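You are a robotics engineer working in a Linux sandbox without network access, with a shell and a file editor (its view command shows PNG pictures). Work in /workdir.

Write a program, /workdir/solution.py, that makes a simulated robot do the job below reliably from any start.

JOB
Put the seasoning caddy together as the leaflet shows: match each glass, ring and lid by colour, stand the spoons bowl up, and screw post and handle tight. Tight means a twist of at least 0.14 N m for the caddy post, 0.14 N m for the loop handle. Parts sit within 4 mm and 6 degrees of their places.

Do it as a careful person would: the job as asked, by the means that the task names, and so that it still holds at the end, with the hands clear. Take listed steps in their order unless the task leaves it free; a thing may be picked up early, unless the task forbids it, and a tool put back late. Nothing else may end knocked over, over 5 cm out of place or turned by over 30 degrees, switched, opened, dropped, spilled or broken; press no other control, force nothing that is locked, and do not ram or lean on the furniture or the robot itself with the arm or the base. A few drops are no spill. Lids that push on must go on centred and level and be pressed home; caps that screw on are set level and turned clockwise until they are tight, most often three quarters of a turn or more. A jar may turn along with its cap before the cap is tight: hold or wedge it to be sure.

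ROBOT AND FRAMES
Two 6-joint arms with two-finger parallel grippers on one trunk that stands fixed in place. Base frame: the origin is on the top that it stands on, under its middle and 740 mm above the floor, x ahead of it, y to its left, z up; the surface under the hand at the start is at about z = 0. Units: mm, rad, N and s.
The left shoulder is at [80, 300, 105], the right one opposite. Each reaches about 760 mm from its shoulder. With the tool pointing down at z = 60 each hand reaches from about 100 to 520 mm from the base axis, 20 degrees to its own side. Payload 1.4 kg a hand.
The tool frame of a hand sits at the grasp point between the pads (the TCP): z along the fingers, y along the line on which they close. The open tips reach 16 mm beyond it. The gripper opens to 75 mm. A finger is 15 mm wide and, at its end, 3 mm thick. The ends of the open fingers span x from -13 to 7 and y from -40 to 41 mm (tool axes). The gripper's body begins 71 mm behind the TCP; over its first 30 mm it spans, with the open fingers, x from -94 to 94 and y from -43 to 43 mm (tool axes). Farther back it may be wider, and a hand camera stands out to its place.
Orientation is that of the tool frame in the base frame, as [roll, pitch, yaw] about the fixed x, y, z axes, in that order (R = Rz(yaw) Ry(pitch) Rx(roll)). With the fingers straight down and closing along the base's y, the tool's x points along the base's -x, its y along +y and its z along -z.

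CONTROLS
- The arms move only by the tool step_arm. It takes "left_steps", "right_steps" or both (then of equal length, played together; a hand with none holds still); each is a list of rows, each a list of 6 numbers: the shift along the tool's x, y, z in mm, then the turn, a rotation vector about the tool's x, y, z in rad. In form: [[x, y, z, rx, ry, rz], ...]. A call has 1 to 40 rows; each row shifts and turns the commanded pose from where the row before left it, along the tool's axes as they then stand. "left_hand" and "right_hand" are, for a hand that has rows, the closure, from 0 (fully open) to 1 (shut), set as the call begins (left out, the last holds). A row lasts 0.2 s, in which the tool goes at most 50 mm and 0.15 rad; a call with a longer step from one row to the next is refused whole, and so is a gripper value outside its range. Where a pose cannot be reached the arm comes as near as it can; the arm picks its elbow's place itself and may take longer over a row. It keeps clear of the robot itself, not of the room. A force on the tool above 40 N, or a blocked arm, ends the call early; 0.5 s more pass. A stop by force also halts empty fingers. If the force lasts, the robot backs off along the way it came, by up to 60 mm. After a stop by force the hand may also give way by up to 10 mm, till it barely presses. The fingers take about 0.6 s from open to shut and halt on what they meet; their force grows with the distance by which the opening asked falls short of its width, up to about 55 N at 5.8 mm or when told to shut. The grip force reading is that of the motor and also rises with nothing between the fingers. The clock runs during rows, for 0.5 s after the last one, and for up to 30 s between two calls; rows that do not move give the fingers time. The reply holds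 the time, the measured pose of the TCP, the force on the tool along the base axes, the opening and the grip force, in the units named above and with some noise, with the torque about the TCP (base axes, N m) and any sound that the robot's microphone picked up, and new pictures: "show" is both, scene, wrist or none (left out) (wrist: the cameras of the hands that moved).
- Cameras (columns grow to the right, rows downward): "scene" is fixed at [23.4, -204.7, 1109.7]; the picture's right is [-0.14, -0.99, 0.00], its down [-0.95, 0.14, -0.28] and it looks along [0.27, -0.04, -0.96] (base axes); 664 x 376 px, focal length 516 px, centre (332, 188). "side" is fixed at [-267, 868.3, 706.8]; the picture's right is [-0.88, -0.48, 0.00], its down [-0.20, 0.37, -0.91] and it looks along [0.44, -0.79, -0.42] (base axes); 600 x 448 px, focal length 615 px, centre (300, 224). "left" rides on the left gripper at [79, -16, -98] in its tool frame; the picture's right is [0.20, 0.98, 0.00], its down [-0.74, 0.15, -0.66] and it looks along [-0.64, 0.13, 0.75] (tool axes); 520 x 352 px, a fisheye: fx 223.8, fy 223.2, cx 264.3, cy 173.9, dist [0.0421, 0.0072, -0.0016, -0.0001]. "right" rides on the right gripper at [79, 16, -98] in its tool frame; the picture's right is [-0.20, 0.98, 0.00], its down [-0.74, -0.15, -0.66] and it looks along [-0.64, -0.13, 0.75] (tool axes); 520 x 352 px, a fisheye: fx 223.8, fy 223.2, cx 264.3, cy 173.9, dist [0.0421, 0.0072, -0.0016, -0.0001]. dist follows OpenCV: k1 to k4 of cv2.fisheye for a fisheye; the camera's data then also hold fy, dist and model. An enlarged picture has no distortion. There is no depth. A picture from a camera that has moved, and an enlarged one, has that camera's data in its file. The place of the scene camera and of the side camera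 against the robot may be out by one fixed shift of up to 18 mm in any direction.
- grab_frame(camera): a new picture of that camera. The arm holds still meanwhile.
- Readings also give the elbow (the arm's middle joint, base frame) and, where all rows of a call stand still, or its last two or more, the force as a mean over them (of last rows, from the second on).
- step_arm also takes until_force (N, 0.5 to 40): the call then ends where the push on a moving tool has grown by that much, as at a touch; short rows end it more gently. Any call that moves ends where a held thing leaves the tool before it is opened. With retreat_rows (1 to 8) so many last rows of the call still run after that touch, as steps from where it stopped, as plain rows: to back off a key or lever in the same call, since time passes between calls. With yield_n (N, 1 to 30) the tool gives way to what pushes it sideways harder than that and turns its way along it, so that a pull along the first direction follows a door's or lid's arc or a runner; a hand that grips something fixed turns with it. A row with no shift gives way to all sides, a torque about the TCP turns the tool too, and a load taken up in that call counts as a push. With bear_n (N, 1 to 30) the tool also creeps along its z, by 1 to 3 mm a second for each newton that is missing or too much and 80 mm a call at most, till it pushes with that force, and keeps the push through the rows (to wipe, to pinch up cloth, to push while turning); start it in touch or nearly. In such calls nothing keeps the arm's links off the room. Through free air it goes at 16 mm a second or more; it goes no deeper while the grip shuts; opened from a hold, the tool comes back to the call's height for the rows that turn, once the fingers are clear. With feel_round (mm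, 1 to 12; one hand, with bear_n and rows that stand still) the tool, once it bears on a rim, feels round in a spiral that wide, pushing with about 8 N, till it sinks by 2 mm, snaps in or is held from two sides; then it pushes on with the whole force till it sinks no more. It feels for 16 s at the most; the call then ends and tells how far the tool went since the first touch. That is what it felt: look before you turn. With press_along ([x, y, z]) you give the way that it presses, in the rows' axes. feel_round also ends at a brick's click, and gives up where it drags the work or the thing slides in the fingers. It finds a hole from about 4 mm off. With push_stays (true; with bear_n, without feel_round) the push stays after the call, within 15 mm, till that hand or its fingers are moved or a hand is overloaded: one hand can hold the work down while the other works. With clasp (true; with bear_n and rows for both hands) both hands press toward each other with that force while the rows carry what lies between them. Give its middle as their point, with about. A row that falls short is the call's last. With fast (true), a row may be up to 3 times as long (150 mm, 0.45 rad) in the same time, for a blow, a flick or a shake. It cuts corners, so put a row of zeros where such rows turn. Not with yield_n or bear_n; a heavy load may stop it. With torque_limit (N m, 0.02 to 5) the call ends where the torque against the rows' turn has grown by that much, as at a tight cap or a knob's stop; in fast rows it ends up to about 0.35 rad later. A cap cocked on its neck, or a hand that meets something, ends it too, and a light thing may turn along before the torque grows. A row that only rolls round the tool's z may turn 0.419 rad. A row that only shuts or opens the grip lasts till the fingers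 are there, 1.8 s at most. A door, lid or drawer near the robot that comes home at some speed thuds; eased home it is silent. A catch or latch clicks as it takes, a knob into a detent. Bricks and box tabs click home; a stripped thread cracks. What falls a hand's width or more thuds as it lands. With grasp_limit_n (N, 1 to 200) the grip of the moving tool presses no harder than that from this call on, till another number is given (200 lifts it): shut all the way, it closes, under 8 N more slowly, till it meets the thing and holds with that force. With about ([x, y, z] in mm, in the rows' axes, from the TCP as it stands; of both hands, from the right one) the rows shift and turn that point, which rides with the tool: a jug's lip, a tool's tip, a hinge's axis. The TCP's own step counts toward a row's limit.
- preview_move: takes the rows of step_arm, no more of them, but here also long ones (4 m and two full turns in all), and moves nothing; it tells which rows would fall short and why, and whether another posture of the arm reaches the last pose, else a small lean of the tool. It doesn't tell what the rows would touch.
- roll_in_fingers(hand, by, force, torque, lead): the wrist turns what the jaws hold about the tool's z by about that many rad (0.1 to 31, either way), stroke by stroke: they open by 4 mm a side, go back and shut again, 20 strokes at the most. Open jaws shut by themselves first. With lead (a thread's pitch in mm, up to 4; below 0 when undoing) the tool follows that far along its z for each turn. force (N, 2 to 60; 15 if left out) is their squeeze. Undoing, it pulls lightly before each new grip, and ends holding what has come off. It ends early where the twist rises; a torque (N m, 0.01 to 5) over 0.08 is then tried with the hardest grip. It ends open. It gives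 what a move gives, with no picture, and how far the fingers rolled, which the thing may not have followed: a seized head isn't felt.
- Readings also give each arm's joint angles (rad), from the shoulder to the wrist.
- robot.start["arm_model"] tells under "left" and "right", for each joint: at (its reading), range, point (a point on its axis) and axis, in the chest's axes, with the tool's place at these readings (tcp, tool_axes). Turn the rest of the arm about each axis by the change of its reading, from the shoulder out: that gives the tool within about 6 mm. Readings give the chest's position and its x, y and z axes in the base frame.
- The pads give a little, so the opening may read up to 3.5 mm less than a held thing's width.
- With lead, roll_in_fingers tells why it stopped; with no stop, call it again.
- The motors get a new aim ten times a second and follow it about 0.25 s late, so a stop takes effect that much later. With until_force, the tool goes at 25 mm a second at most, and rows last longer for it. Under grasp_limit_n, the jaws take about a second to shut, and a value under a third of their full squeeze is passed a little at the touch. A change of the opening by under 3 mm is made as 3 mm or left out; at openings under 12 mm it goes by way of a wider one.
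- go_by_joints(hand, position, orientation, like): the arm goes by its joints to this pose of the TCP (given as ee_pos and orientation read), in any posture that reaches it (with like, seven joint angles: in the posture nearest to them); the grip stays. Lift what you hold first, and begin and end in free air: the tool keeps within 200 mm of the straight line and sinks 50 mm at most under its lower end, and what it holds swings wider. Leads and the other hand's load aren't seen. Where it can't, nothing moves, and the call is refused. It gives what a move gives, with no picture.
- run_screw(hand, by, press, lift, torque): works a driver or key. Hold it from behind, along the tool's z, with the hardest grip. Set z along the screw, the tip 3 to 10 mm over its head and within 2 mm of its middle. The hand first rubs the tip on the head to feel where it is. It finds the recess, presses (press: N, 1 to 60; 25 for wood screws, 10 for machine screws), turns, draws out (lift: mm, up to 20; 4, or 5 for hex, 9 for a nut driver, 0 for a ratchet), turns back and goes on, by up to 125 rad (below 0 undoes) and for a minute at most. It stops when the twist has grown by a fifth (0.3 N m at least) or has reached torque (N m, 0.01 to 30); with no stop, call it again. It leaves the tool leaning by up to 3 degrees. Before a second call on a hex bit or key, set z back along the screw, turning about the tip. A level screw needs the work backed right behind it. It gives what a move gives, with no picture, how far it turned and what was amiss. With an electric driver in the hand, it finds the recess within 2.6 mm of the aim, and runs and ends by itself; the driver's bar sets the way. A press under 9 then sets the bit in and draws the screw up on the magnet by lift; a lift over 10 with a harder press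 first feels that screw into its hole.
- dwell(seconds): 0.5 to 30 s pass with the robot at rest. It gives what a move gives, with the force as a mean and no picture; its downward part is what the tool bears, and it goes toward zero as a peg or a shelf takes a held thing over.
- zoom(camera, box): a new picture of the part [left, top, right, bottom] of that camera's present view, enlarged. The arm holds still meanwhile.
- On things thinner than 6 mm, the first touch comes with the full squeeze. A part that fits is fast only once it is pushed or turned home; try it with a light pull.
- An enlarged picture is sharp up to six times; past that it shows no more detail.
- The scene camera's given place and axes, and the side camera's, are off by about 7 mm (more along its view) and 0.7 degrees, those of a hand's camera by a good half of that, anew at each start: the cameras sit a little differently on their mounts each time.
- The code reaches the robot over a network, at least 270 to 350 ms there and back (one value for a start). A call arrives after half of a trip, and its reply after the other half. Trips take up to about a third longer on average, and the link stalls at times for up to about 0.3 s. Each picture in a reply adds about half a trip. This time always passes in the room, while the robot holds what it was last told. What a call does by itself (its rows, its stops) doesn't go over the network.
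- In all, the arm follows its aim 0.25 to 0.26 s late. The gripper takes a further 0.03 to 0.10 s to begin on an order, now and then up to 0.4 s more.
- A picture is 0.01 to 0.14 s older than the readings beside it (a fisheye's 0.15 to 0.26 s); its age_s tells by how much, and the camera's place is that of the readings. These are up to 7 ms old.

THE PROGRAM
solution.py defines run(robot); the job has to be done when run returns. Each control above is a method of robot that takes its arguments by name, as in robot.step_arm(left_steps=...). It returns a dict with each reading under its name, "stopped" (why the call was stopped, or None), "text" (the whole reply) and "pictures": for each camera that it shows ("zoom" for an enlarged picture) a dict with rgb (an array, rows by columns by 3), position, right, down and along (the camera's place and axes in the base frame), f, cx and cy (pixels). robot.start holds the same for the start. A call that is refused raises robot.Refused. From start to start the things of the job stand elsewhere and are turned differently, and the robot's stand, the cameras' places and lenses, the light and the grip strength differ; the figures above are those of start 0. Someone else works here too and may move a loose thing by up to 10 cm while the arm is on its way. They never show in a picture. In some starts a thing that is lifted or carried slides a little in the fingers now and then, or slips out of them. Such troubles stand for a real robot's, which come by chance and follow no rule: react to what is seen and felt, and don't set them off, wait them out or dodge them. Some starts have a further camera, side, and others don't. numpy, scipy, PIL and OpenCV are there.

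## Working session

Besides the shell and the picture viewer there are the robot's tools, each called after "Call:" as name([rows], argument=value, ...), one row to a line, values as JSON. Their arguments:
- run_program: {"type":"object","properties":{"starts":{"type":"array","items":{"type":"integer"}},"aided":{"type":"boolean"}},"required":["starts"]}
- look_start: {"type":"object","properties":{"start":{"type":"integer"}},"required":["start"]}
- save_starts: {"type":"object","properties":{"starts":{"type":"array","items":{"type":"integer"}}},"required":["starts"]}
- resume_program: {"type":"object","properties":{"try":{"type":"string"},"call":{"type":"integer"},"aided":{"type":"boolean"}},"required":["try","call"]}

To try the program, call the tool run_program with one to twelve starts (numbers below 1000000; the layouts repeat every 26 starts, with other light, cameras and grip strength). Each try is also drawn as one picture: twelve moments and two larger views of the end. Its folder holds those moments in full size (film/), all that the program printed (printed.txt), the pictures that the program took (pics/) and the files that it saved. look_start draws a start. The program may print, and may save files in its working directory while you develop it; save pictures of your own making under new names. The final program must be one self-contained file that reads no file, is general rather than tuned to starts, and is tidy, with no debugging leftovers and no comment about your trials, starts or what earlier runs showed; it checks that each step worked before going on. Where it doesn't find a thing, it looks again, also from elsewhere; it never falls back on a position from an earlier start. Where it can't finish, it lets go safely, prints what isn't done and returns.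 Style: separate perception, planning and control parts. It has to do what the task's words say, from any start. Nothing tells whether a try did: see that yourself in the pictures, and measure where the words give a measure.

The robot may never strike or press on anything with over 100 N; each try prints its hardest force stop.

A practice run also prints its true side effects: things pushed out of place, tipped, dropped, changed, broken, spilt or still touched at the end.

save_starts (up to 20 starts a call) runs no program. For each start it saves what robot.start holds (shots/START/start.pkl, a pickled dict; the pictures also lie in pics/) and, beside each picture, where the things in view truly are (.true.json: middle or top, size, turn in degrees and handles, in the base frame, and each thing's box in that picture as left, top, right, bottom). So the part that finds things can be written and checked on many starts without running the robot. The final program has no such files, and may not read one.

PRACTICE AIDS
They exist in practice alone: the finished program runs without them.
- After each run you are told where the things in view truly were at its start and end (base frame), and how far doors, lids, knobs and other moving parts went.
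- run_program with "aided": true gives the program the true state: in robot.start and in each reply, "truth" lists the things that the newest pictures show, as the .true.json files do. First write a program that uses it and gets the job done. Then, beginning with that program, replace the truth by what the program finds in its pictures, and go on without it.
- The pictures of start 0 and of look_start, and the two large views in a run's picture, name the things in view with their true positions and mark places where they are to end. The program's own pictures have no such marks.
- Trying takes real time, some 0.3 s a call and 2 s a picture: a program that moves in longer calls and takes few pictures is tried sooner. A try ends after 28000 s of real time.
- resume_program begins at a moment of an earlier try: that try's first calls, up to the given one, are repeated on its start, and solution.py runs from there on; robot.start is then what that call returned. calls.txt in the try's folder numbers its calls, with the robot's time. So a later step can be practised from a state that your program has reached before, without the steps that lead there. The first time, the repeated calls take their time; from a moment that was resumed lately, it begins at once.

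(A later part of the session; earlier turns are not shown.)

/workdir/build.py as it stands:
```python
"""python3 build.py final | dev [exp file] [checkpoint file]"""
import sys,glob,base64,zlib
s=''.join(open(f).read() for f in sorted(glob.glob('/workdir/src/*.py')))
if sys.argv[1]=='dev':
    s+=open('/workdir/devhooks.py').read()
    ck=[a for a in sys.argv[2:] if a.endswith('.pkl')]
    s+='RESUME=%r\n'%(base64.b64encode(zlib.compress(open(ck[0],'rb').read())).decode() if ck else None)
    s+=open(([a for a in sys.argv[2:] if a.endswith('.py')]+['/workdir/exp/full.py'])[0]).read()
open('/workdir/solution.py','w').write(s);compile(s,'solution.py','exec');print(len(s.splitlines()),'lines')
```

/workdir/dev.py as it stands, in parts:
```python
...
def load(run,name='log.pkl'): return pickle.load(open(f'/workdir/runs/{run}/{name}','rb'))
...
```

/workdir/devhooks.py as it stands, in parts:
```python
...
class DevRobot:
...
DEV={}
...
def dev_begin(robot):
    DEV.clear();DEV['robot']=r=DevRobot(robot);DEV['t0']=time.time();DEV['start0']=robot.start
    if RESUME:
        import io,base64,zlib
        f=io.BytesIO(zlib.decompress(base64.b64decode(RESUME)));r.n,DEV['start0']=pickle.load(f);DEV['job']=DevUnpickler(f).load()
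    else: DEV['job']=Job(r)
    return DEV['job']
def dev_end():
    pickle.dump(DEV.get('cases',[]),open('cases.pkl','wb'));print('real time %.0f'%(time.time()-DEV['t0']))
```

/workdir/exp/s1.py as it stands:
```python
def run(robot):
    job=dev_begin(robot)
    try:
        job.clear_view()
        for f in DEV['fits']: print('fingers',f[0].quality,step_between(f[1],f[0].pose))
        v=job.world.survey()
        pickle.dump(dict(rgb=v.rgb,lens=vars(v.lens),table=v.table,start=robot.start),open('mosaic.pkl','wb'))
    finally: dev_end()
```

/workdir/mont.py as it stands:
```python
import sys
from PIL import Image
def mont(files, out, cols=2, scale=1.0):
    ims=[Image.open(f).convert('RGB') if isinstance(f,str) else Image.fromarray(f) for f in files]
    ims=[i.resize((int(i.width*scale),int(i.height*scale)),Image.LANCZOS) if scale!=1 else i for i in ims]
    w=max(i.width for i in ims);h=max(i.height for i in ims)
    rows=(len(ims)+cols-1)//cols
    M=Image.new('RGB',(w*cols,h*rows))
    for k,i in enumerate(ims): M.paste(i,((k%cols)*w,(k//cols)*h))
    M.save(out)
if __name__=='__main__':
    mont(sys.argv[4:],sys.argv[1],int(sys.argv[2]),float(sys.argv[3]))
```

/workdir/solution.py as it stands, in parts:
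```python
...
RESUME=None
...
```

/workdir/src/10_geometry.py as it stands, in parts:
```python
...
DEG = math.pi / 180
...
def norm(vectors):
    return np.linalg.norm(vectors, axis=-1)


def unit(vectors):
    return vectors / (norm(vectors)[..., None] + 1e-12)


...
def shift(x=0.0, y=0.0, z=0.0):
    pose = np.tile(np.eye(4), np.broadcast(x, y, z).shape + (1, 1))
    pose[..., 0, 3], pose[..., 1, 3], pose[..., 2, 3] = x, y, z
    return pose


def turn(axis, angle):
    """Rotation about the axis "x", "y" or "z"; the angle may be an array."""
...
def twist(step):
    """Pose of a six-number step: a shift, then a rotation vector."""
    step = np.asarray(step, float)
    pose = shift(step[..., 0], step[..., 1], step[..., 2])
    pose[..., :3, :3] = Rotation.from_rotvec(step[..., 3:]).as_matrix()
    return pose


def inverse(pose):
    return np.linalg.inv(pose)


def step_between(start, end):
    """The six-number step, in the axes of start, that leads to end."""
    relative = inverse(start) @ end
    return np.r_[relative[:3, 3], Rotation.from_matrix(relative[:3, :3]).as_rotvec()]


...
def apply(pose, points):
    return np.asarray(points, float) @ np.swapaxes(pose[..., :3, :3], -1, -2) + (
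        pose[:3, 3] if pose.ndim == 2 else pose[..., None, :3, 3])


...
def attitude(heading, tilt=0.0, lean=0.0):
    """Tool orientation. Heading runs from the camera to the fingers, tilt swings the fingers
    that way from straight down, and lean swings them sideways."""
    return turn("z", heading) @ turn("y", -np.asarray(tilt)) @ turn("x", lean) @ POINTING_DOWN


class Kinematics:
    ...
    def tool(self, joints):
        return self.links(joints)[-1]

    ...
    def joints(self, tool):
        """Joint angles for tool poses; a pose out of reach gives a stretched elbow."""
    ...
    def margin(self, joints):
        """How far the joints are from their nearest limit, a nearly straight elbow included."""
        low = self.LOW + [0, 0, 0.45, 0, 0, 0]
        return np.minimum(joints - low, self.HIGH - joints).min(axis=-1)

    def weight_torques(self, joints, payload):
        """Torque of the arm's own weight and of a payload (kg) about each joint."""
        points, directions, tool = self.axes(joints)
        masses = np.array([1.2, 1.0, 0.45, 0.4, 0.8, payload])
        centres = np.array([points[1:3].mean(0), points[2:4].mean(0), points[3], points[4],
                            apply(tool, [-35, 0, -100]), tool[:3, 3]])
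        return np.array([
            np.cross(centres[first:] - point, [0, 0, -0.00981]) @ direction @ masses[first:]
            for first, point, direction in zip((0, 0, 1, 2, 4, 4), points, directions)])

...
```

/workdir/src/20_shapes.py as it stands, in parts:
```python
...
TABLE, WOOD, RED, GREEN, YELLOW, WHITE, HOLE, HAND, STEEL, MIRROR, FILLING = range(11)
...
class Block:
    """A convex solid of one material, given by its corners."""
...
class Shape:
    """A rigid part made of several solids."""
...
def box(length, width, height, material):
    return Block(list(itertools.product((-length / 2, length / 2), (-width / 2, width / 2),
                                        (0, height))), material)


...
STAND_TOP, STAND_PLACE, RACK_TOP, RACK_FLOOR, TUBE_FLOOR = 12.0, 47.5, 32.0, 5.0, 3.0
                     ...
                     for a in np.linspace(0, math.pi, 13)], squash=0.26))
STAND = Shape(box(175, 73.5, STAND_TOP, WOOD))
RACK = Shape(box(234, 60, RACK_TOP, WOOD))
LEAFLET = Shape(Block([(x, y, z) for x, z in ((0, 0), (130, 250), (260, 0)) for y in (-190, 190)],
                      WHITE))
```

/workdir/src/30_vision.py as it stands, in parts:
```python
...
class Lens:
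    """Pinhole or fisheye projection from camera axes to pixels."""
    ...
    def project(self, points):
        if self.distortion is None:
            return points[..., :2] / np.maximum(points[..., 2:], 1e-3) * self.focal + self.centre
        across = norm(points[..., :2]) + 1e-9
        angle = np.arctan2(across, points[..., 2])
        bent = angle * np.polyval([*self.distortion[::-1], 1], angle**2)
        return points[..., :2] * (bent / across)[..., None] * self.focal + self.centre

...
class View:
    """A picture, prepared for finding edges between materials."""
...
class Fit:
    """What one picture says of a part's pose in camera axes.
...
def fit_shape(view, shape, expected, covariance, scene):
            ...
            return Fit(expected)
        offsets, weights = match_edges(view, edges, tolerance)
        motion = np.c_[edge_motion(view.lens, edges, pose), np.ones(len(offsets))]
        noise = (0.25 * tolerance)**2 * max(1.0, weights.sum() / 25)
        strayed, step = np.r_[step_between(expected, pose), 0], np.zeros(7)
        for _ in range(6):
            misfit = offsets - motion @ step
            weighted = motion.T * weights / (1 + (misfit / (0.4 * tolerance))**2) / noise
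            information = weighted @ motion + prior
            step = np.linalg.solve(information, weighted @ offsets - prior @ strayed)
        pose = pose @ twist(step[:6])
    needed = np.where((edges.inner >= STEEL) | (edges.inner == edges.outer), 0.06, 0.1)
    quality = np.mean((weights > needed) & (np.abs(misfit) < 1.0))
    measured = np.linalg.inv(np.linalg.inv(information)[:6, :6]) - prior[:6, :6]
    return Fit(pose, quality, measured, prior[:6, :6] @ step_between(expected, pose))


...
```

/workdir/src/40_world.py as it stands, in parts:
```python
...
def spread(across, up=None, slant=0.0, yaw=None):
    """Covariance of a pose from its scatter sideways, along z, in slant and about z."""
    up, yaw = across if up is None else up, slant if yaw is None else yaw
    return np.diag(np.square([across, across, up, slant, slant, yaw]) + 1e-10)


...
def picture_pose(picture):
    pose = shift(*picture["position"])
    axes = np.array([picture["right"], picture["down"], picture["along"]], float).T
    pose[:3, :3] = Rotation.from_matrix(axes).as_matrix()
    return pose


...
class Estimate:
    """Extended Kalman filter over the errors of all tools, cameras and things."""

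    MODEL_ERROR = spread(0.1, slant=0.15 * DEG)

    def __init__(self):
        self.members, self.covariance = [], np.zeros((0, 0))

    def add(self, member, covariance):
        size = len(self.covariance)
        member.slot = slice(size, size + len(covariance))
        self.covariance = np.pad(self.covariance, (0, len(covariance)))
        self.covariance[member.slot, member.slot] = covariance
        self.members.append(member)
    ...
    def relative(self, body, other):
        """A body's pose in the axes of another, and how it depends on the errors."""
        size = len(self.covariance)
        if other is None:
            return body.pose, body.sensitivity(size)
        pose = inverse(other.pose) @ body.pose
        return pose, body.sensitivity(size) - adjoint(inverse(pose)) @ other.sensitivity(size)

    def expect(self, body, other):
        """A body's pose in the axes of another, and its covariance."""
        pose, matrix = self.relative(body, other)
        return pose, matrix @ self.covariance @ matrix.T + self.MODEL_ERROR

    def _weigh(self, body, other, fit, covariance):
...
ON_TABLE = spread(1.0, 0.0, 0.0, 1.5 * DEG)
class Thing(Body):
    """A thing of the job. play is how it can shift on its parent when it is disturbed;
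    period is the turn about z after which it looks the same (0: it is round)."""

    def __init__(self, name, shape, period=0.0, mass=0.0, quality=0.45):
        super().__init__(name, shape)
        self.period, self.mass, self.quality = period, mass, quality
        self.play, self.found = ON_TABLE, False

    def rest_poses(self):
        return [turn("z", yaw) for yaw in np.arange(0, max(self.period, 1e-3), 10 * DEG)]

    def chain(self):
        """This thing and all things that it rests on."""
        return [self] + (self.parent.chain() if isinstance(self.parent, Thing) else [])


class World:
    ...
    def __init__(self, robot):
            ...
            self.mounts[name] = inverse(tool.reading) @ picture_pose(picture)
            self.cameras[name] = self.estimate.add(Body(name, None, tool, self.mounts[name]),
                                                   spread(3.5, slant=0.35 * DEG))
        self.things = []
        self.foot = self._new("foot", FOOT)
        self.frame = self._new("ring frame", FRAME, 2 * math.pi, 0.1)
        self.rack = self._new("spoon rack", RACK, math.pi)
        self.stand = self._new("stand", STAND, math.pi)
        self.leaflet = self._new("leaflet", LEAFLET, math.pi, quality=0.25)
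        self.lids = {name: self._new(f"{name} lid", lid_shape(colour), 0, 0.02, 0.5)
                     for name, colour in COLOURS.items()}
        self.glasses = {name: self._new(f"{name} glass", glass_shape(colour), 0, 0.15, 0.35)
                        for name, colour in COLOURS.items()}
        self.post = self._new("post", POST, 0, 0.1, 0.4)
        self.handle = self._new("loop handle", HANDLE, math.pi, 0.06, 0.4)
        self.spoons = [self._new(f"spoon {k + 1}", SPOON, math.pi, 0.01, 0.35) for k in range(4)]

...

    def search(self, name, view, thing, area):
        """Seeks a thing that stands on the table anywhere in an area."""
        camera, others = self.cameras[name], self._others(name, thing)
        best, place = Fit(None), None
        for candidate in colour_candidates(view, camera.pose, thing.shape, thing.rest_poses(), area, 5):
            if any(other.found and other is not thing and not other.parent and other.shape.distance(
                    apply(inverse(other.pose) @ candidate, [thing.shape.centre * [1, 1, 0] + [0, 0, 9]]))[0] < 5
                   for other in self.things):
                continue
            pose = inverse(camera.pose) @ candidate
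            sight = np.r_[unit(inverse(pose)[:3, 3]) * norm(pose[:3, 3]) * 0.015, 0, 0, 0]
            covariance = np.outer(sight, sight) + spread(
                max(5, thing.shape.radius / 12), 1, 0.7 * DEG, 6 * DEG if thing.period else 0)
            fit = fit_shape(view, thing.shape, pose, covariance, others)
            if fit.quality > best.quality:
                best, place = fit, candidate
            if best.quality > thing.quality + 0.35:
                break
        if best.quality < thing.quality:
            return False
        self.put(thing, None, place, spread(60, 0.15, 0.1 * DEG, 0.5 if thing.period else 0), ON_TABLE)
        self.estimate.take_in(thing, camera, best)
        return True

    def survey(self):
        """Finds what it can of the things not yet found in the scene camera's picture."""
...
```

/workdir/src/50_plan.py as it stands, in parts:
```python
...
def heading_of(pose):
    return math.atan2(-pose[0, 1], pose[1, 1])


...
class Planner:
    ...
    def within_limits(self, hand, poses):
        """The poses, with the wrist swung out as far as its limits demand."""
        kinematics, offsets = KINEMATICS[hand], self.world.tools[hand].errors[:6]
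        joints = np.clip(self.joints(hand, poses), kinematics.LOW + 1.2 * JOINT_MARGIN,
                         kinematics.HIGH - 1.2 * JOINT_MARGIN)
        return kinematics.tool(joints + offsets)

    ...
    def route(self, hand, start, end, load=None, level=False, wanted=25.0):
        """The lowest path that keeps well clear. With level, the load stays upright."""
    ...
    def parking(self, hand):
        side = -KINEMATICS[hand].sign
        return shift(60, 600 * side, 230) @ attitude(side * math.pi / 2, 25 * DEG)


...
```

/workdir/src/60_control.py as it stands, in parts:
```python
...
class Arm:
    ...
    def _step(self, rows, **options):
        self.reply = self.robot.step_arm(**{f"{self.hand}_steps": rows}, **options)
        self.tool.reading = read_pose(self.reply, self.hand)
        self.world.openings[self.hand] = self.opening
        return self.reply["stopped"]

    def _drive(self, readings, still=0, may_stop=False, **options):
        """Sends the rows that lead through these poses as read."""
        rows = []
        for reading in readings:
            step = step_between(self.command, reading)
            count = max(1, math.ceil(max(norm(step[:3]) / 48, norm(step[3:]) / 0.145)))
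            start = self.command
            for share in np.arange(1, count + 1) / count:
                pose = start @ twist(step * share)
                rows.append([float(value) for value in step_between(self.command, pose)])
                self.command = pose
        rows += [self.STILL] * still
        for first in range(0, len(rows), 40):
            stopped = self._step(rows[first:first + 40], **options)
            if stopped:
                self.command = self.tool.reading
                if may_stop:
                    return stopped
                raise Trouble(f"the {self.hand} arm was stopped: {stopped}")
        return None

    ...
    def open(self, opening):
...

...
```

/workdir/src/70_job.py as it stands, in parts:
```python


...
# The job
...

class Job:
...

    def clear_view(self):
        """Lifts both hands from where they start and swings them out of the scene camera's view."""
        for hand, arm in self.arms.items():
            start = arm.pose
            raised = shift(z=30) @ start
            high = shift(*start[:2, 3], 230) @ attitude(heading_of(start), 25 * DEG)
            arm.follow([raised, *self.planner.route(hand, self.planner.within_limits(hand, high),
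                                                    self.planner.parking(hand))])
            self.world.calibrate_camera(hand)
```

View /workdir/runs/008_start1/film.png

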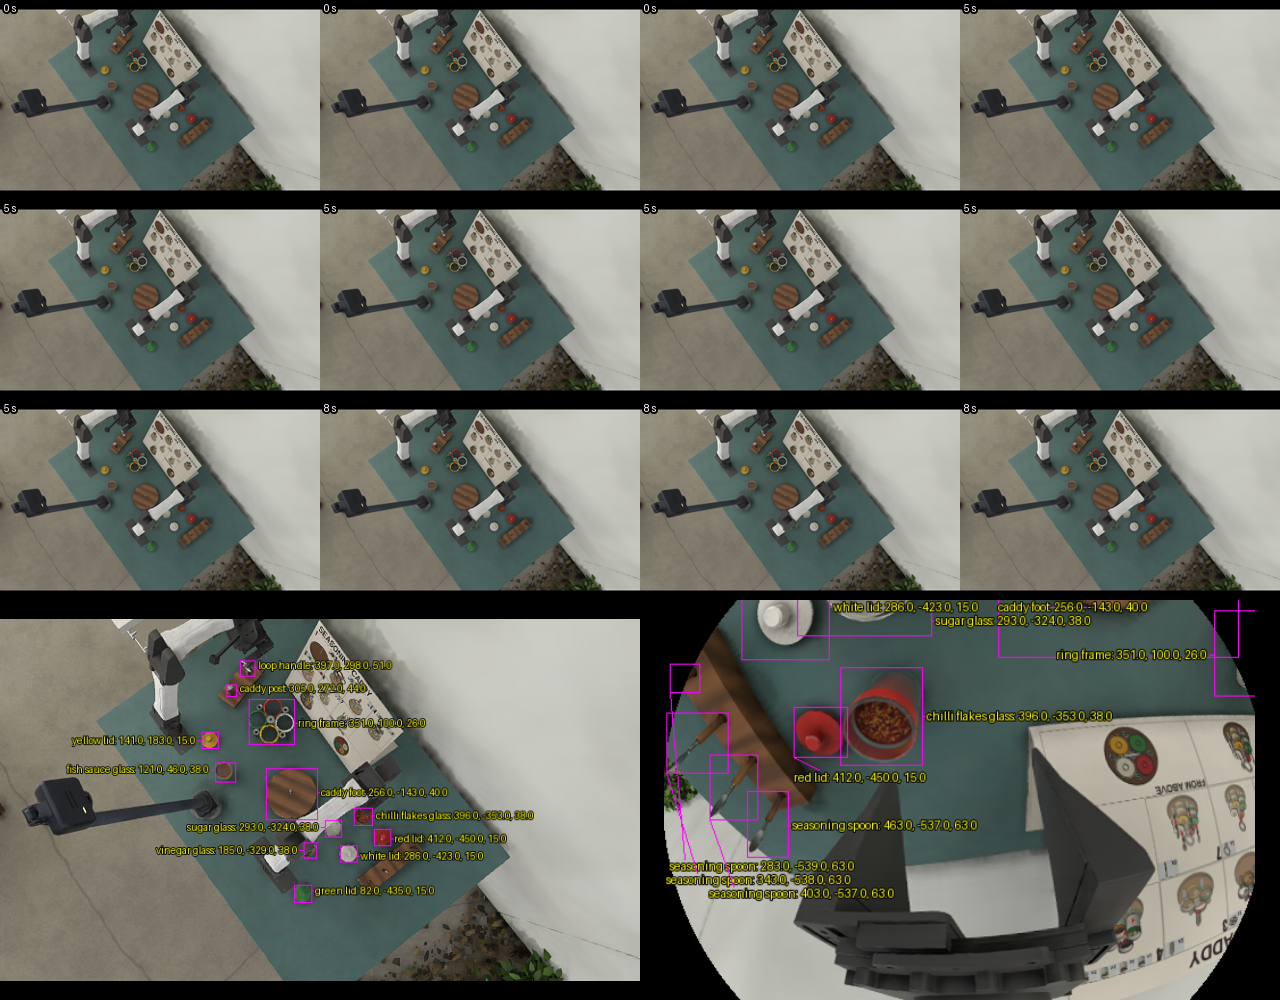

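```bash
cd /workdir && cat > tmp/t1.py <<'E'
exec(open('dev.py').read())
m=load('008_start1','mosaic.pkl')
class R:
    start=m['start']
    def step_arm(s,**k): print(len(k['left_steps']),np.array(k['left_steps']));raise SystemExit
job=Job(R())
arm=job.arms['left'];start=arm.pose
high = shift(*start[:2, 3], 230) @ attitude(heading_of(start), 25 * DEG)
h=job.planner.within_limits('left',high);print(h,job.planner.parking('left'))
r=job.planner.route('left',h,job.planner.parking('left'));print(r[:,:3,3])
job.clear_view()
E
python3 tmp/t1.py
```

```text
[[ -0.91  -0.     0.42 395.6 ]
 [ -0.     1.     0.   295.8 ]
 [ -0.42   0.    -0.91 230.  ]
 [  0.     0.     0.     1.  ]] [[ -0.    -1.     0.    60.  ]
 [ -0.91   0.     0.42 600.  ]
 [ -0.42   0.    -0.91 230.  ]
 [  0.     0.     0.     1.  ]]
[[395.6  295.8  230.  ]
 [394.96 305.11 230.  ]
 [394.07 314.39 230.  ]
 [392.91 323.62 230.  ]
 [391.51 332.79 230.  ]
 [389.85 341.91 230.  ]
 [387.94 350.96 230.  ]
 [385.78 359.93 230.  ]
 [383.38 368.83 230.  ]
 [380.74 377.63 230.  ]
 [377.86 386.35 230.  ]
 [374.74 394.96 230.  ]
 [371.38 403.47 230.  ]
 [367.8  411.87 230.  ]
 [364.   420.14 230.  ]
 [359.97 428.29 230.  ]
 [355.72 436.31 230.  ]
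 [351.26 444.2  230.  ]
 [346.59 451.94 230.  ]
 [341.72 459.53 230.  ]
 [336.64 466.97 230.  ]
 [331.37 474.25 230.  ]
 [325.91 481.37 230.  ]
 [320.27 488.32 230.  ]
 [314.44 495.09 230.  ]
 [308.44 501.69 230.  ]
 [302.27 508.11 230.  ]
 [295.93 514.33 230.  ]
 [289.43 520.37 230.  ]
 [282.79 526.21 230.  ]
 [275.99 531.86 230.  ]
 [269.06 537.3  230.  ]
 [261.98 542.53 230.  ]
 [254.78 547.56 230.  ]
 [247.46 552.37 230.  ]
 [240.02 556.97 230.  ]
 [232.47 561.35 230.  ]
 [224.82 565.5  230.  ]
 [217.06 569.44 230.  ]
 [209.22 573.15 230.  ]
 [201.29 576.63 230.  ]
 [193.28 579.88 230.  ]
 [185.21 582.91 230.  ]
 [177.06 585.7  230.  ]
 [168.86 588.25 230.  ]
 [160.61 590.57 230.  ]
 [152.31 592.66 230.  ]
 [143.98 594.51 230.  ]
 [135.61 596.12 230.  ]
 [127.22 597.5  230.  ]
 [118.81 598.64 230.  ]
 [110.39 599.54 230.  ]
 [101.96 600.21 230.  ]
 [ 93.54 600.63 230.  ]
 [ 85.13 600.83 230.  ]
 [ 76.73 600.79 230.  ]
 [ 68.35 600.51 230.  ]
 [ 60.   600.   230.  ]]
31 [[  0.27  -0.06 -10.92  -0.    -0.     0.  ]
 [  0.28  -0.06 -11.36  -0.    -0.     0.  ]
 [  0.25  -0.06 -10.06  -0.    -0.02   0.  ]
 [  0.07  -0.04  -7.02  -0.    -0.04   0.  ]
 [ -0.28  -0.04  -7.85  -0.    -0.05   0.  ]
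 [ -0.75  -0.04  -8.79  -0.    -0.06   0.  ]
 [ -1.4   -0.04  -9.79  -0.    -0.06   0.  ]
 [ -2.24  -0.03 -10.79  -0.    -0.07   0.  ]
 [ -3.31  -0.02 -11.7   -0.    -0.08   0.  ]
 [ -4.45   0.55 -12.18  -0.    -0.08  -0.  ]
 [  2.32  27.31  -1.08  -0.03  -0.    -0.07]
 [  2.59  29.02  -1.21  -0.04   0.    -0.08]
 [  2.82  30.43  -1.31  -0.04   0.    -0.08]
 [  2.97  31.48  -1.38  -0.04  -0.    -0.09]
 [  3.15  32.11  -1.47  -0.04   0.    -0.09]
 [  3.19  32.33  -1.49  -0.04   0.    -0.09]
 [  3.24  32.1   -1.51  -0.04  -0.    -0.09]
 [  3.18  31.45  -1.48  -0.04  -0.    -0.09]
 [  3.08  30.39  -1.44  -0.04   0.    -0.09]
 [  2.9   28.98  -1.35  -0.04   0.    -0.08]
 [  2.73  27.26  -1.27  -0.04  -0.    -0.08]
 [  2.48  25.31  -1.16  -0.03   0.    -0.07]
 [  2.24  23.21  -1.04  -0.03  -0.    -0.07]
 [  1.99  21.04  -0.93  -0.03  -0.    -0.06]
 [  1.74  18.89  -0.81  -0.03   0.    -0.06]
 [  1.51  16.85  -0.71  -0.02  -0.    -0.05]
 [  1.31  15.    -0.61  -0.02   0.    -0.04]
 [  1.15  13.42  -0.53  -0.02  -0.    -0.04]
 [  1.05  12.18  -0.49  -0.02   0.    -0.04]
 [  0.95  11.32  -0.44  -0.02  -0.    -0.03]
 [  0.89  10.88  -0.42  -0.02   0.    -0.03]]
```

```bash
cd /workdir && python3 build.py dev exp/s1.py && diff solution.py runs/008_start1/solution.py; ls -la runs/ | tail -8; python3 - <<'E'
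exec(open('dev.py').read())
c=load('008_start1','cases.pkl');print(c[0].keys())
E
cat runs/008_start1/pics/*right*.json | head -c 1500; ls runs/008_start1/pics
```

```text
1536 lines
drwxr-xr-x  4 agent agent 4096 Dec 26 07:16 003_start0
drwxr-xr-x  4 agent agent 4096 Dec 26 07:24 004_start0
drwxr-xr-x  4 agent agent 4096 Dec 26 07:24 004_start7
drwxr-xr-x  4 agent agent 4096 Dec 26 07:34 005_start12
drwxr-xr-x  4 agent agent 4096 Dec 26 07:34 005_start2
drwxr-xr-x  4 agent agent 4096 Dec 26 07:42 006_start0
drwxr-xr-x  4 agent agent 4096 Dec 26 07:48 007_start0
drwxr-xr-x  4 agent agent 4096 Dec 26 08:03 008_start1
dict_keys(['n', 'name', 'cam', 'ok', 'lens', 'table', 'exp', 'cov', 'pose', 'q', 'opening', 'mount', 'camera', 'reading', 'poses', 'truth'])
{"position": [322.2, -281.5, 227.0], "right": [0.2051, 0.9787, 0.0032], "down": [0.7498, -0.1593, 0.6421], "along": [0.629, -0.1293, -0.7666], "f": 223.8, "cx": 264.3, "cy": 173.9, "fy": 223.2, "dist": [0.0421, 0.0072, -0.0016, -0.0001], "model": "fisheye", "age_s": 0.211}000_left.json
000_left.png
000_right.json
000_right.png
000_scene.json
000_scene.png
000_side.json
000_side.png
002_zoom.json
002_zoom.png
004_zoom.json
004_zoom.png
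005_scene.json
005_scene.png
006_zoom.json
006_zoom.png
007_zoom.json
007_zoom.png
008_zoom.json
008_zoom.png
009_zoom.json
009_zoom.png
010_zoom.json
010_zoom.png
011_zoom.json
011_zoom.png
```

```bash
cd /workdir && cat runs/008_start1/pics/002_zoom.json runs/008_start1/pics/004_zoom.json; echo; cat > exp/s0.py <<'E'
def run(robot):
    job=dev_begin(robot)
    o=DevRobot.__getattr__
    def ga(s,name):
        f=o(s,name)
        def g(**kw):
            r=f(**kw)
            if name=='step_arm': print({k:(len(v) if isinstance(v,list) else v) for k,v in kw.items()},r['text'])
            return r
        return g
    DevRobot.__getattr__=ga
    job.clear_view()
E
python3 build.py dev exp/s0.py
```

```text
{"position": [317.9, 280.3, 249.1], "right": [-0.2017, 0.9794, -0.0031], "down": [0.7488, 0.1563, 0.6441], "along": [0.6313, 0.1276, -0.7649], "f": 261.1, "cx": 287.4, "cy": 194.8, "age_s": 0.156}{"position": [320.7, -281.7, 247.9], "right": [0.2051, 0.9787, 0.0042], "down": [0.7473, -0.1593, 0.6451], "along": [0.6321, -0.1292, -0.7641], "f": 260.5, "cx": 226.5, "cy": 194.3, "age_s": 0.214}
1540 lines
```

Call:
run_program(starts=[1])

```text
start 1: the program ran to its end; ended at 4 s after 4 calls; force stops 0; side effects: none; picture: runs/009_start1/film.png
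truly, at the start (base frame, mm): caddy foot middle [256.0, -143.0, 40.0], turned -59.0 degrees; chilli flakes glass middle [396.0, -353.0, 38.0], turned -106.0 degrees; red lid middle [412.0, -450.0, 15.0], turned -78.0 degrees; seasoning spoon middle [283.0, -539.0, 63.0], turned -89.0 degrees; sugar glass middle [293.0, -324.0, 38.0], turned -79.0 degrees; white lid middle [286.0, -423.0, 15.0], turned -79.0 degrees; seasoning spoon middle [343.0, -538.0, 63.0], turned -89.0 degrees; fish sauce glass middle [121.0, 46.0, 38.0], turned -123.0 degrees; yellow lid middle [141.0, 183.0, 15.0], turned -93.0 degrees; seasoning spoon middle [403.0, -537.0, 63.0], turned -89.0 degrees; vinegar glass middle [185.0, -329.0, 38.0], turned -129.0 degrees; green lid middle [82.0, -435.0, 15.0], turned -122.0 degrees; seasoning spoon middle [463.0, -537.0, 63.0], turned -89.0 degrees; ring frame middle [351.0, 100.0, 26.0], turned -89.0 degrees; caddy post middle [305.0, 272.0, 44.0], turned -74.0 degrees; loop handle middle [397.0, 298.0, 51.0], turned -74.0 degrees
truly, at the end (base frame, mm): caddy foot middle [256.0, -143.0, 40.0], turned -59.0 degrees; chilli flakes glass middle [396.0, -353.0, 38.0], turned -106.0 degrees; red lid middle [412.0, -450.0, 15.0], turned -78.0 degrees; seasoning spoon middle [283.0, -539.0, 63.0], turned -89.0 degrees; sugar glass middle [293.0, -324.0, 38.0], turned -79.0 degrees; white lid middle [286.0, -423.0, 15.0], turned -79.0 degrees; seasoning spoon middle [343.0, -538.0, 63.0], turned -89.0 degrees; fish sauce glass middle [121.0, 46.0, 38.0], turned -123.0 degrees; yellow lid middle [141.0, 183.0, 15.0], turned -93.0 degrees; seasoning spoon middle [403.0, -537.0, 63.0], turned -89.0 degrees; vinegar glass middle [185.0, -329.0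, 38.0], turned -129.0 degrees; green lid middle [82.0, -435.0, 15.0], turned -122.0 degrees; seasoning spoon middle [463.0, -537.0, 63.0], turned -89.0 degrees; ring frame middle [351.0, 100.0, 26.0], turned -89.0 degrees; caddy post middle [305.0, 272.0, 44.0], turned -74.0 degrees; loop handle middle [397.0, 298.0, 51.0], turned -74.0 degrees
{'left_steps': 31} clock: 1.4
left_ee_pos: [394.8, 295.7, 149.4]
left_orientation: [-3.134, -0.016, -3.141]
left_contact_force: [1.2, -0.1, -0.1]
left_wrist_torque: [0.0, 0.0, 0.0]
left_opening: 75.0
left_finger_force: 0.0
left_joint angles: [0.009, 0.449, 0.0, 1.178, 1.531, 1.564, 0.009]
left_elbow: [194.9, 298.8, 343.1]
left hand out of reach, approached as far as the arm can: row 3 (row 3: joint 4 at its end (1 is at the shoulder); short by 12.0 mm and 0.017 rad)
right_ee_pos: [399.0, -295.3, 127.4]
right_orientation: [3.134, -0.019, -3.142]
right_contact_force: [-0.3, -0.7, -0.9]
right_wrist_torque: [-0.01, 0.0, 0.0]
right_opening: 75.0
right_finger_force: 0.1
right_joint angles: [0.009, 0.457, 0.0, 1.255, 1.449, 1.564, 0.009]
right_elbow: [196.0, -299.1, 342.0]
left joints allow a turn about the tool's z of: [2.094, -2.094]
chest position: [0.0, -0.1, 105.0]
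chest axes: [[1.0, 0.0, 0.0], [0.0, 1.0, 0.0], [0.0, 0.0, 1.0]]
{'right_steps': 31} clock: 3.5
left_ee_pos: [394.8, 295.7, 149.3]
left_orientation: [-3.134, -0.016, -3.141]
left_contact_force: [0.9, -0.8, -0.6]
left_wrist_torque: [-0.02, 0.02, 0.01]
left_opening: 75.0
left_finger_force: 0.0
left_joint angles: [0.009, 0.449, 0.0, 1.178, 1.531, 1.564, 0.009]
left_elbow: [194.9, 298.8, 343.1]
right_ee_pos: [398.2, -294.9, 148.7]
right_orientation: [3.135, -0.014, -3.14]
right_contact_force: [0.0, -1.0, -0.2]
right_wrist_torque: [0.04, 0.04, 0.01]
right_opening: 75.0
right_finger_force: 0.1
right_joint angles: [0.01, 0.461, 0.0, 1.161, 1.532, 1.562, 0.009]
right_elbow: [197.8, -299.0, 341.0]
right hand out of reach, approached as far as the arm can: row 3 (row 3: joint 4 at its end (1 is at the shoulder); short by 12.0 mm and 0.017 rad)
right joints allow a turn about the tool's z of: [2.094, -2.094]
chest position: [0.0, -0.1, 105.0]
chest axes: [[1.0, 0.0, 0.0], [0.0, 1.0, 0.0], [0.0, 0.0, 1.0]]
```

```bash
cd /workdir
python3 - <<'E'
import re
def sub(f,a,b):
    s=open(f).read();assert s.count(a)==1,(f,a,s.count(a));open(f,'w').write(s.replace(a,b))
sub('src/30_vision.py','''            information = weighted @ motion + prior
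            step = np.linalg.solve(information, weighted @ offsets - prior @ strayed)
''','''            step = np.linalg.solve(weighted @ motion + prior, weighted @ offsets - prior @ strayed)
''')
sub('src/30_vision.py','''    measured = np.linalg.inv(np.linalg.inv(information)[:6, :6]) - prior[:6, :6]
    return Fit(pose, quality, measured, prior[:6, :6] @ step_between(expected, pose))
''','''    joint = weighted @ motion
    information = joint[:6, :6] - np.outer(joint[6, :6], joint[6, :6]) / (joint[6, 6] + prior[6, 6])
    return Fit(pose, quality, information, weighted[:6] @ (offsets - motion @ step))
''')
E
cat > sub.py <<'E'
def sub(f,a,b):
    s=open(f).read();assert s.count(a)==1,(f,a,s.count(a));open(f,'w').write(s.replace(a,b))
E
cat > tmp/t2.py <<'E'
exec(open('dev.py').read())
m=load('008_start1','mosaic.pkl');cs=load('008_start1','cases.pkl')
lens=Lens(**m['lens']);cam=picture_pose(m['start']['pictures']['scene'])
from scipy.optimize import least_squares
P=[];U=[]
for c in cs:
    half={'foot':40,'ring frame':26}.get(c['name'],14.5 if 'lid' in c['name'] else None)
    if half and c['ok']:
        t=[t for t in c['truth'] if c['name'] in t['name']][0];P.append(t['centre']);U.append(lens.project(apply(c['pose'],[0,0,half])))
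        print(c['name'],norm(apply(c['pose'],[0,0,half])),norm(t['centre']-cam[:3,3]))
P=np.array(P);U=np.array(U)
r=least_squares(lambda x:np.r_[(lens.project(apply(inverse(cam@twist(x)),P))-U).ravel()/.5,x[:3]/15,x[3:]/.012],np.zeros(6));print(r.x[:3],r.x[3:]/DEG,r.fun)
C=cam@twist(r.x)
def ray(u): return C[:3,:3]@np.r_[(np.array(u)-lens.centre)/lens.focal,1]
def onplane(u,p,n): d=ray(u);return C[:3,3]+d*((np.array(p)-C[:3,3])@n)/(d@n)
z=np.array([0,0,1.]);a=onplane((889,200),[0,0,0],z);b=onplane((1068,447),[0,0,0],z);e=unit(b-a);f=np.cross(z,e);print(a,b,e,f)
tl=onplane((993,5),a,e);print('tl',(tl-a)@f,tl[2]);tr=onplane((1253,350),tl,z);print('tr',(tr-a)@f,(tr-a)@e);bk=onplane((1237,397),[0,0,0],z);print('back',(bk-a)@f,(bk-a)@e)
for u in [(678,239),(731,278),(827,157),(1113,811),(1149,858),(1317,718),(1281,678)]: print(u,onplane(u,[0,0,12 if u[0]<900 else 32],z))
E
python3 tmp/t2.py
```

```text
foot 1425.5713231771563 1424.7260613886447
ring frame 1501.6255163585176 1499.4181371452062
red lid 1451.8231807234965 1451.3043616002813
white lid 1435.1194198342357 1437.3963788739695
green lid 1442.7403978805419 1441.3980539739882
yellow lid 1537.543543297546 1531.498987920005
[ 5.18  1.72 -1.31] [-0.46  0.2   0.2 ] [ 0.59 -0.59  0.11 -0.34 -0.18  0.63 -0.28 -0.83 -0.07  0.53 -0.16  0.61  0.35  0.11 -0.09 -0.68  0.29  0.29]
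[479.08 191.9    0.  ] [ 465.99 -162.55    0.  ] [-0.04 -1.    0.  ] [ 1.   -0.04  0.  ]
tl 146.44321531944226 267.4891840502819
tr 147.8507343718754 416.5116295336643
back 190.00880743909968 418.01793227383774
(678, 239) [258.  295.6  12. ]
(731, 278) [279.04 221.89  12.  ]
(827, 157) [451.01 271.64  12.  ]
(1113, 811) [ 257.01 -508.39   32.  ]
(1149, 858) [ 257.21 -570.29   32.  ]
(1317, 718) [ 491.96 -563.74   32.  ]
(1281, 678) [ 488.04 -506.86   32.  ]
```

View /workdir/shots/1/pics/000_side.png

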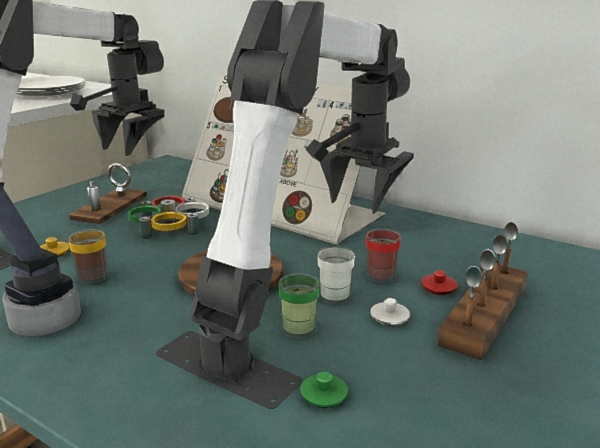

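```bash
cd /workdir && python3 - <<'E'
from sub import sub
sub('src/20_shapes.py','''STAND = Shape(box(175, 73.5, STAND_TOP, WOOD))''','''STAND = Shape(box(178, 75, STAND_TOP, WOOD))''')
sub('src/20_shapes.py','''LEAFLET = Shape(Block([(x, y, z) for x, z in ((0, 0), (130, 250), (260, 0)) for y in (-190, 190)],
                      WHITE))''','''LEAFLET = Shape(Block([(x + back, y, z) for x, z in ((0, 0), (147, 266)) for y in (-209, 209)
                       for back in (0, 3)], WHITE))''')
sub('src/40_world.py','''    """A thing of the job. play is how it can shift on its parent when it is disturbed;
    period is the turn about z after which it looks the same (0: it is round)."""

    def __init__(self, name, shape, period=0.0, mass=0.0, quality=0.45):
        super().__init__(name, shape)
        self.period, self.mass, self.quality = period, mass, quality
        self.play, self.found = ON_TABLE, False

    def rest_poses(self):
        return [turn("z", yaw) for yaw in np.arange(0, max(self.period, 1e-3), 10 * DEG)]
''','''    """A thing of the job. yaw_range spans the turns about z in which it is sought (0: it is
    round), quality is the least share of its edges that counts as seeing it, and play is how
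    it can shift on its parent when it is disturbed."""

    def __init__(self, name, shape, yaw_range=0.0, mass=0.0, quality=0.45):
        super().__init__(name, shape)
        self.yaw_range, self.mass, self.quality = yaw_range, mass, quality
        self.play, self.found = ON_TABLE, False

    def rest_poses(self):
        return turn("z", np.arange(-self.yaw_range / 2, self.yaw_range / 2 + 1e-3, 10 * DEG))
''')
sub('src/40_world.py','LEAFLET, math.pi, quality=0.25','LEAFLET, 120 * DEG, quality=0.3')
sub('src/40_world.py','6 * DEG if thing.period else 0','6 * DEG if thing.yaw_range else 0')
sub('src/40_world.py','0.5 if thing.period else 0), ON_TABLE','0.5 if thing.yaw_range else 0), ON_TABLE')
sub('src/40_world.py','''    MODEL_ERROR = spread(0.1, slant=0.15 * DEG)

''','')
sub('src/40_world.py','''        """A body's pose in the axes of another, and its covariance."""
        pose, matrix = self.relative(body, other)
        return pose, matrix @ self.covariance @ matrix.T + self.MODEL_ERROR
''','''        """A body's pose as a camera should see it, and its covariance, which allows for the
        flaws of the models."""
        pose, matrix = self.relative(body, other)
        sight, distance = np.r_[inverse(pose)[:3, 3], 0, 0, 0], norm(pose[:3, 3])
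        flaws = 0.003**2 * np.outer(sight, sight) + spread(0.0007 * distance,
                                                           slant=0.001 * DEG * distance)
        return pose, matrix @ self.covariance @ matrix.T + flaws
''')
E
cat > tmp/t3.py <<'E'
exec(open('dev.py').read())
exec(open('devhooks.py').read());RESUME=None
import os
run=sys.argv[1]
m=load(run,'mosaic.pkl');cs=load(run,'cases.pkl')
os.chdir('tmp')
class R: start=m['start'];Refused=Exception
job=dev_begin(R());DEV['robot'].truth=cs[0]['truth']
w=job.world;w.scene_view=lambda a:View(m['rgb'],Lens(**m['lens']),m['table'])
w.survey();print(step_between(picture_pose(m['start']['pictures']['scene']),w.cameras['scene'].pose));dev_end()
E
python3 tmp/t3.py 008_start1
```

```text
   [0] search scene foot: ok q 0.88 d [-5.8  1.8  1.6] [ 0.4  0.2 -0. ] m1 slant 0.0 true [256.0, -143.0, 40.0] yaw -59.0 tilt 0 est-true [ 0.55 14.33  0.  ]
   [0] search scene ring frame: ok q 0.88 d [-2.3 -2.   1.4] [ 0.1 -0.1  1.5] m0 slant 0.0 true [351.0, 100.0, 26.0] yaw -89.0 tilt 0 est-true [-0.09 13.9   0.  ]
   [0] search scene spoon rack: ok q 0.93 d [-12.2  -1.2 -11.2] [-1.  0.  1.] m4 slant 0.0 
   [0] search scene stand: ok q 0.79 d [  0.7 -11.1   9. ] [-0.5 -0.4 -3.8] m2 slant 0.0 
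   [0] search scene leaflet: ok q 0.82 d [-8.2 -1.3  6.4] [ 0.3  0.1 -1.8] m1 slant 0.0 
   [0] search scene red lid: ok q 1.00 d [-2.   0.4  5.1] [-0.  -0.1  0. ] m0 slant 0.0 true [412.0, -450.0, 15.0] yaw -78.0 tilt 0 est-true [ 1.29  6.61 -0.5 ]
   [0] search scene white lid: ok q 1.00 d [0.9 2.3 6.2] [-0.  0. -0.] m0 slant 0.0 true [286.0, -423.0, 15.0] yaw -79.0 tilt 0 est-true [ 0.79  5.71 -0.5 ]
   [0] search scene green lid: ok q 1.00 d [0.4 2.3 0.4] [ 0.  0. -0.] m0 slant 0.0 true [82.0, -435.0, 15.0] yaw -122.0 tilt 0 est-true [ 1.16  5.4  -0.5 ]
   [0] search scene yellow lid: ok q 1.00 d [ 0.5  1.1 -1.4] [-0.7 -0.3  0. ] m1 slant 0.0 true [141.0, 183.0, 15.0] yaw -93.0 tilt 0 est-true [-1.93  7.33 -0.5 ]
   [0] search scene red glass: ok q 0.41 0.58 0.21 d [ 1.2 -2.4 -6.7] [-0.1  0.4  0. ] m1 slant 0.0 true [396.0, -353.0, 38.0] yaw -106.0 tilt 0 est-true [ 0.36  7.08 -0.  ]
   [0] search scene white glass: NO q 0.20 0.24 0.17 0.21 0.26 d [-1.9  0.8 12.3] [-0.2 -0.4 -0. ] m2 slant 0.0 true [293.0, -324.0, 38.0] yaw -79.0 tilt 0 est-true [-293.  324.    0.]
   [0] search scene green glass: ok q 0.64 0.51 d [ -1.4 -24.2  60.3] [ 0.4 -0.4 -0. ] m16 slant 0.0 true [185.0, -329.0, 38.0] yaw -129.0 tilt 0 est-true [129.76 445.81   0.03]
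   [0] search scene yellow glass: ok q 0.44 0.42 d [ -4.3 -11.4  38.7] [ 0.7  0.1 -0. ] m8 slant 0.0 true [121.0, 46.0, 38.0] yaw -123.0 tilt 0 est-true [194.02   7.9    0.01]
[-6.39 -8.2   6.42 -0.02  0.01 -0.  ]
real time 5
```

```bash
cd /workdir && python3 - <<'E'
from sub import sub
sub('src/40_world.py','''            if any(other.found and other is not thing and not other.parent and other.shape.distance(
                    apply(inverse(other.pose) @ candidate, [thing.shape.centre * [1, 1, 0] + [0, 0, 9]]))[0] < 5
                   for other in self.things):
                continue
''','''            if self._taken(apply(candidate, thing.shape.centre), thing):
                continue
''')
sub('src/40_world.py','''    def search(self, name, view, thing, area):
''','''    def _taken(self, place, thing):
        """Whether another thing is known to stand on this spot of the table."""
        column = np.array([[*place[:2], height] for height in (9, 30)])
        return any(other.shape.distance(apply(inverse(other.pose), column)).min() < 8
                   for other in self.things
                   if other.found and other.parent is None and other not in thing.chain())

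    def search(self, name, view, thing, area):
''')
sub('src/60_control.py','''        self.world.openings[self.hand] = self.opening
        return self.reply["stopped"]
''','''        self.world.openings[self.hand] = self.opening
        return self.reply["stopped"] or ("out of reach" in self.reply["text"] and "out of reach")
''')
sub('src/60_control.py','''        rows = []
        for reading in readings:
            step = step_between(self.command, reading)
''','''        rows = []
        for reading in readings:
            step = step_between(self.command, self.tool.kinematics.reachable(reading, 0.5 * DEG))
''')
sub('src/10_geometry.py','''    def weight_torques(''','''    def reachable(self, tool, margin):
        """The poses, with the joints held back from their limits by a margin."""
        return self.tool(np.clip(self.joints(tool), self.LOW + margin, self.HIGH - margin))

    def weight_torques(''')
sub('src/70_job.py','''            raised = shift(z=30) @ start
''','''            raised = self.planner.within_limits(hand, shift(z=30) @ start)
''')
E
python3 build.py dev exp/s1.py
```

```text
1548 lines
```

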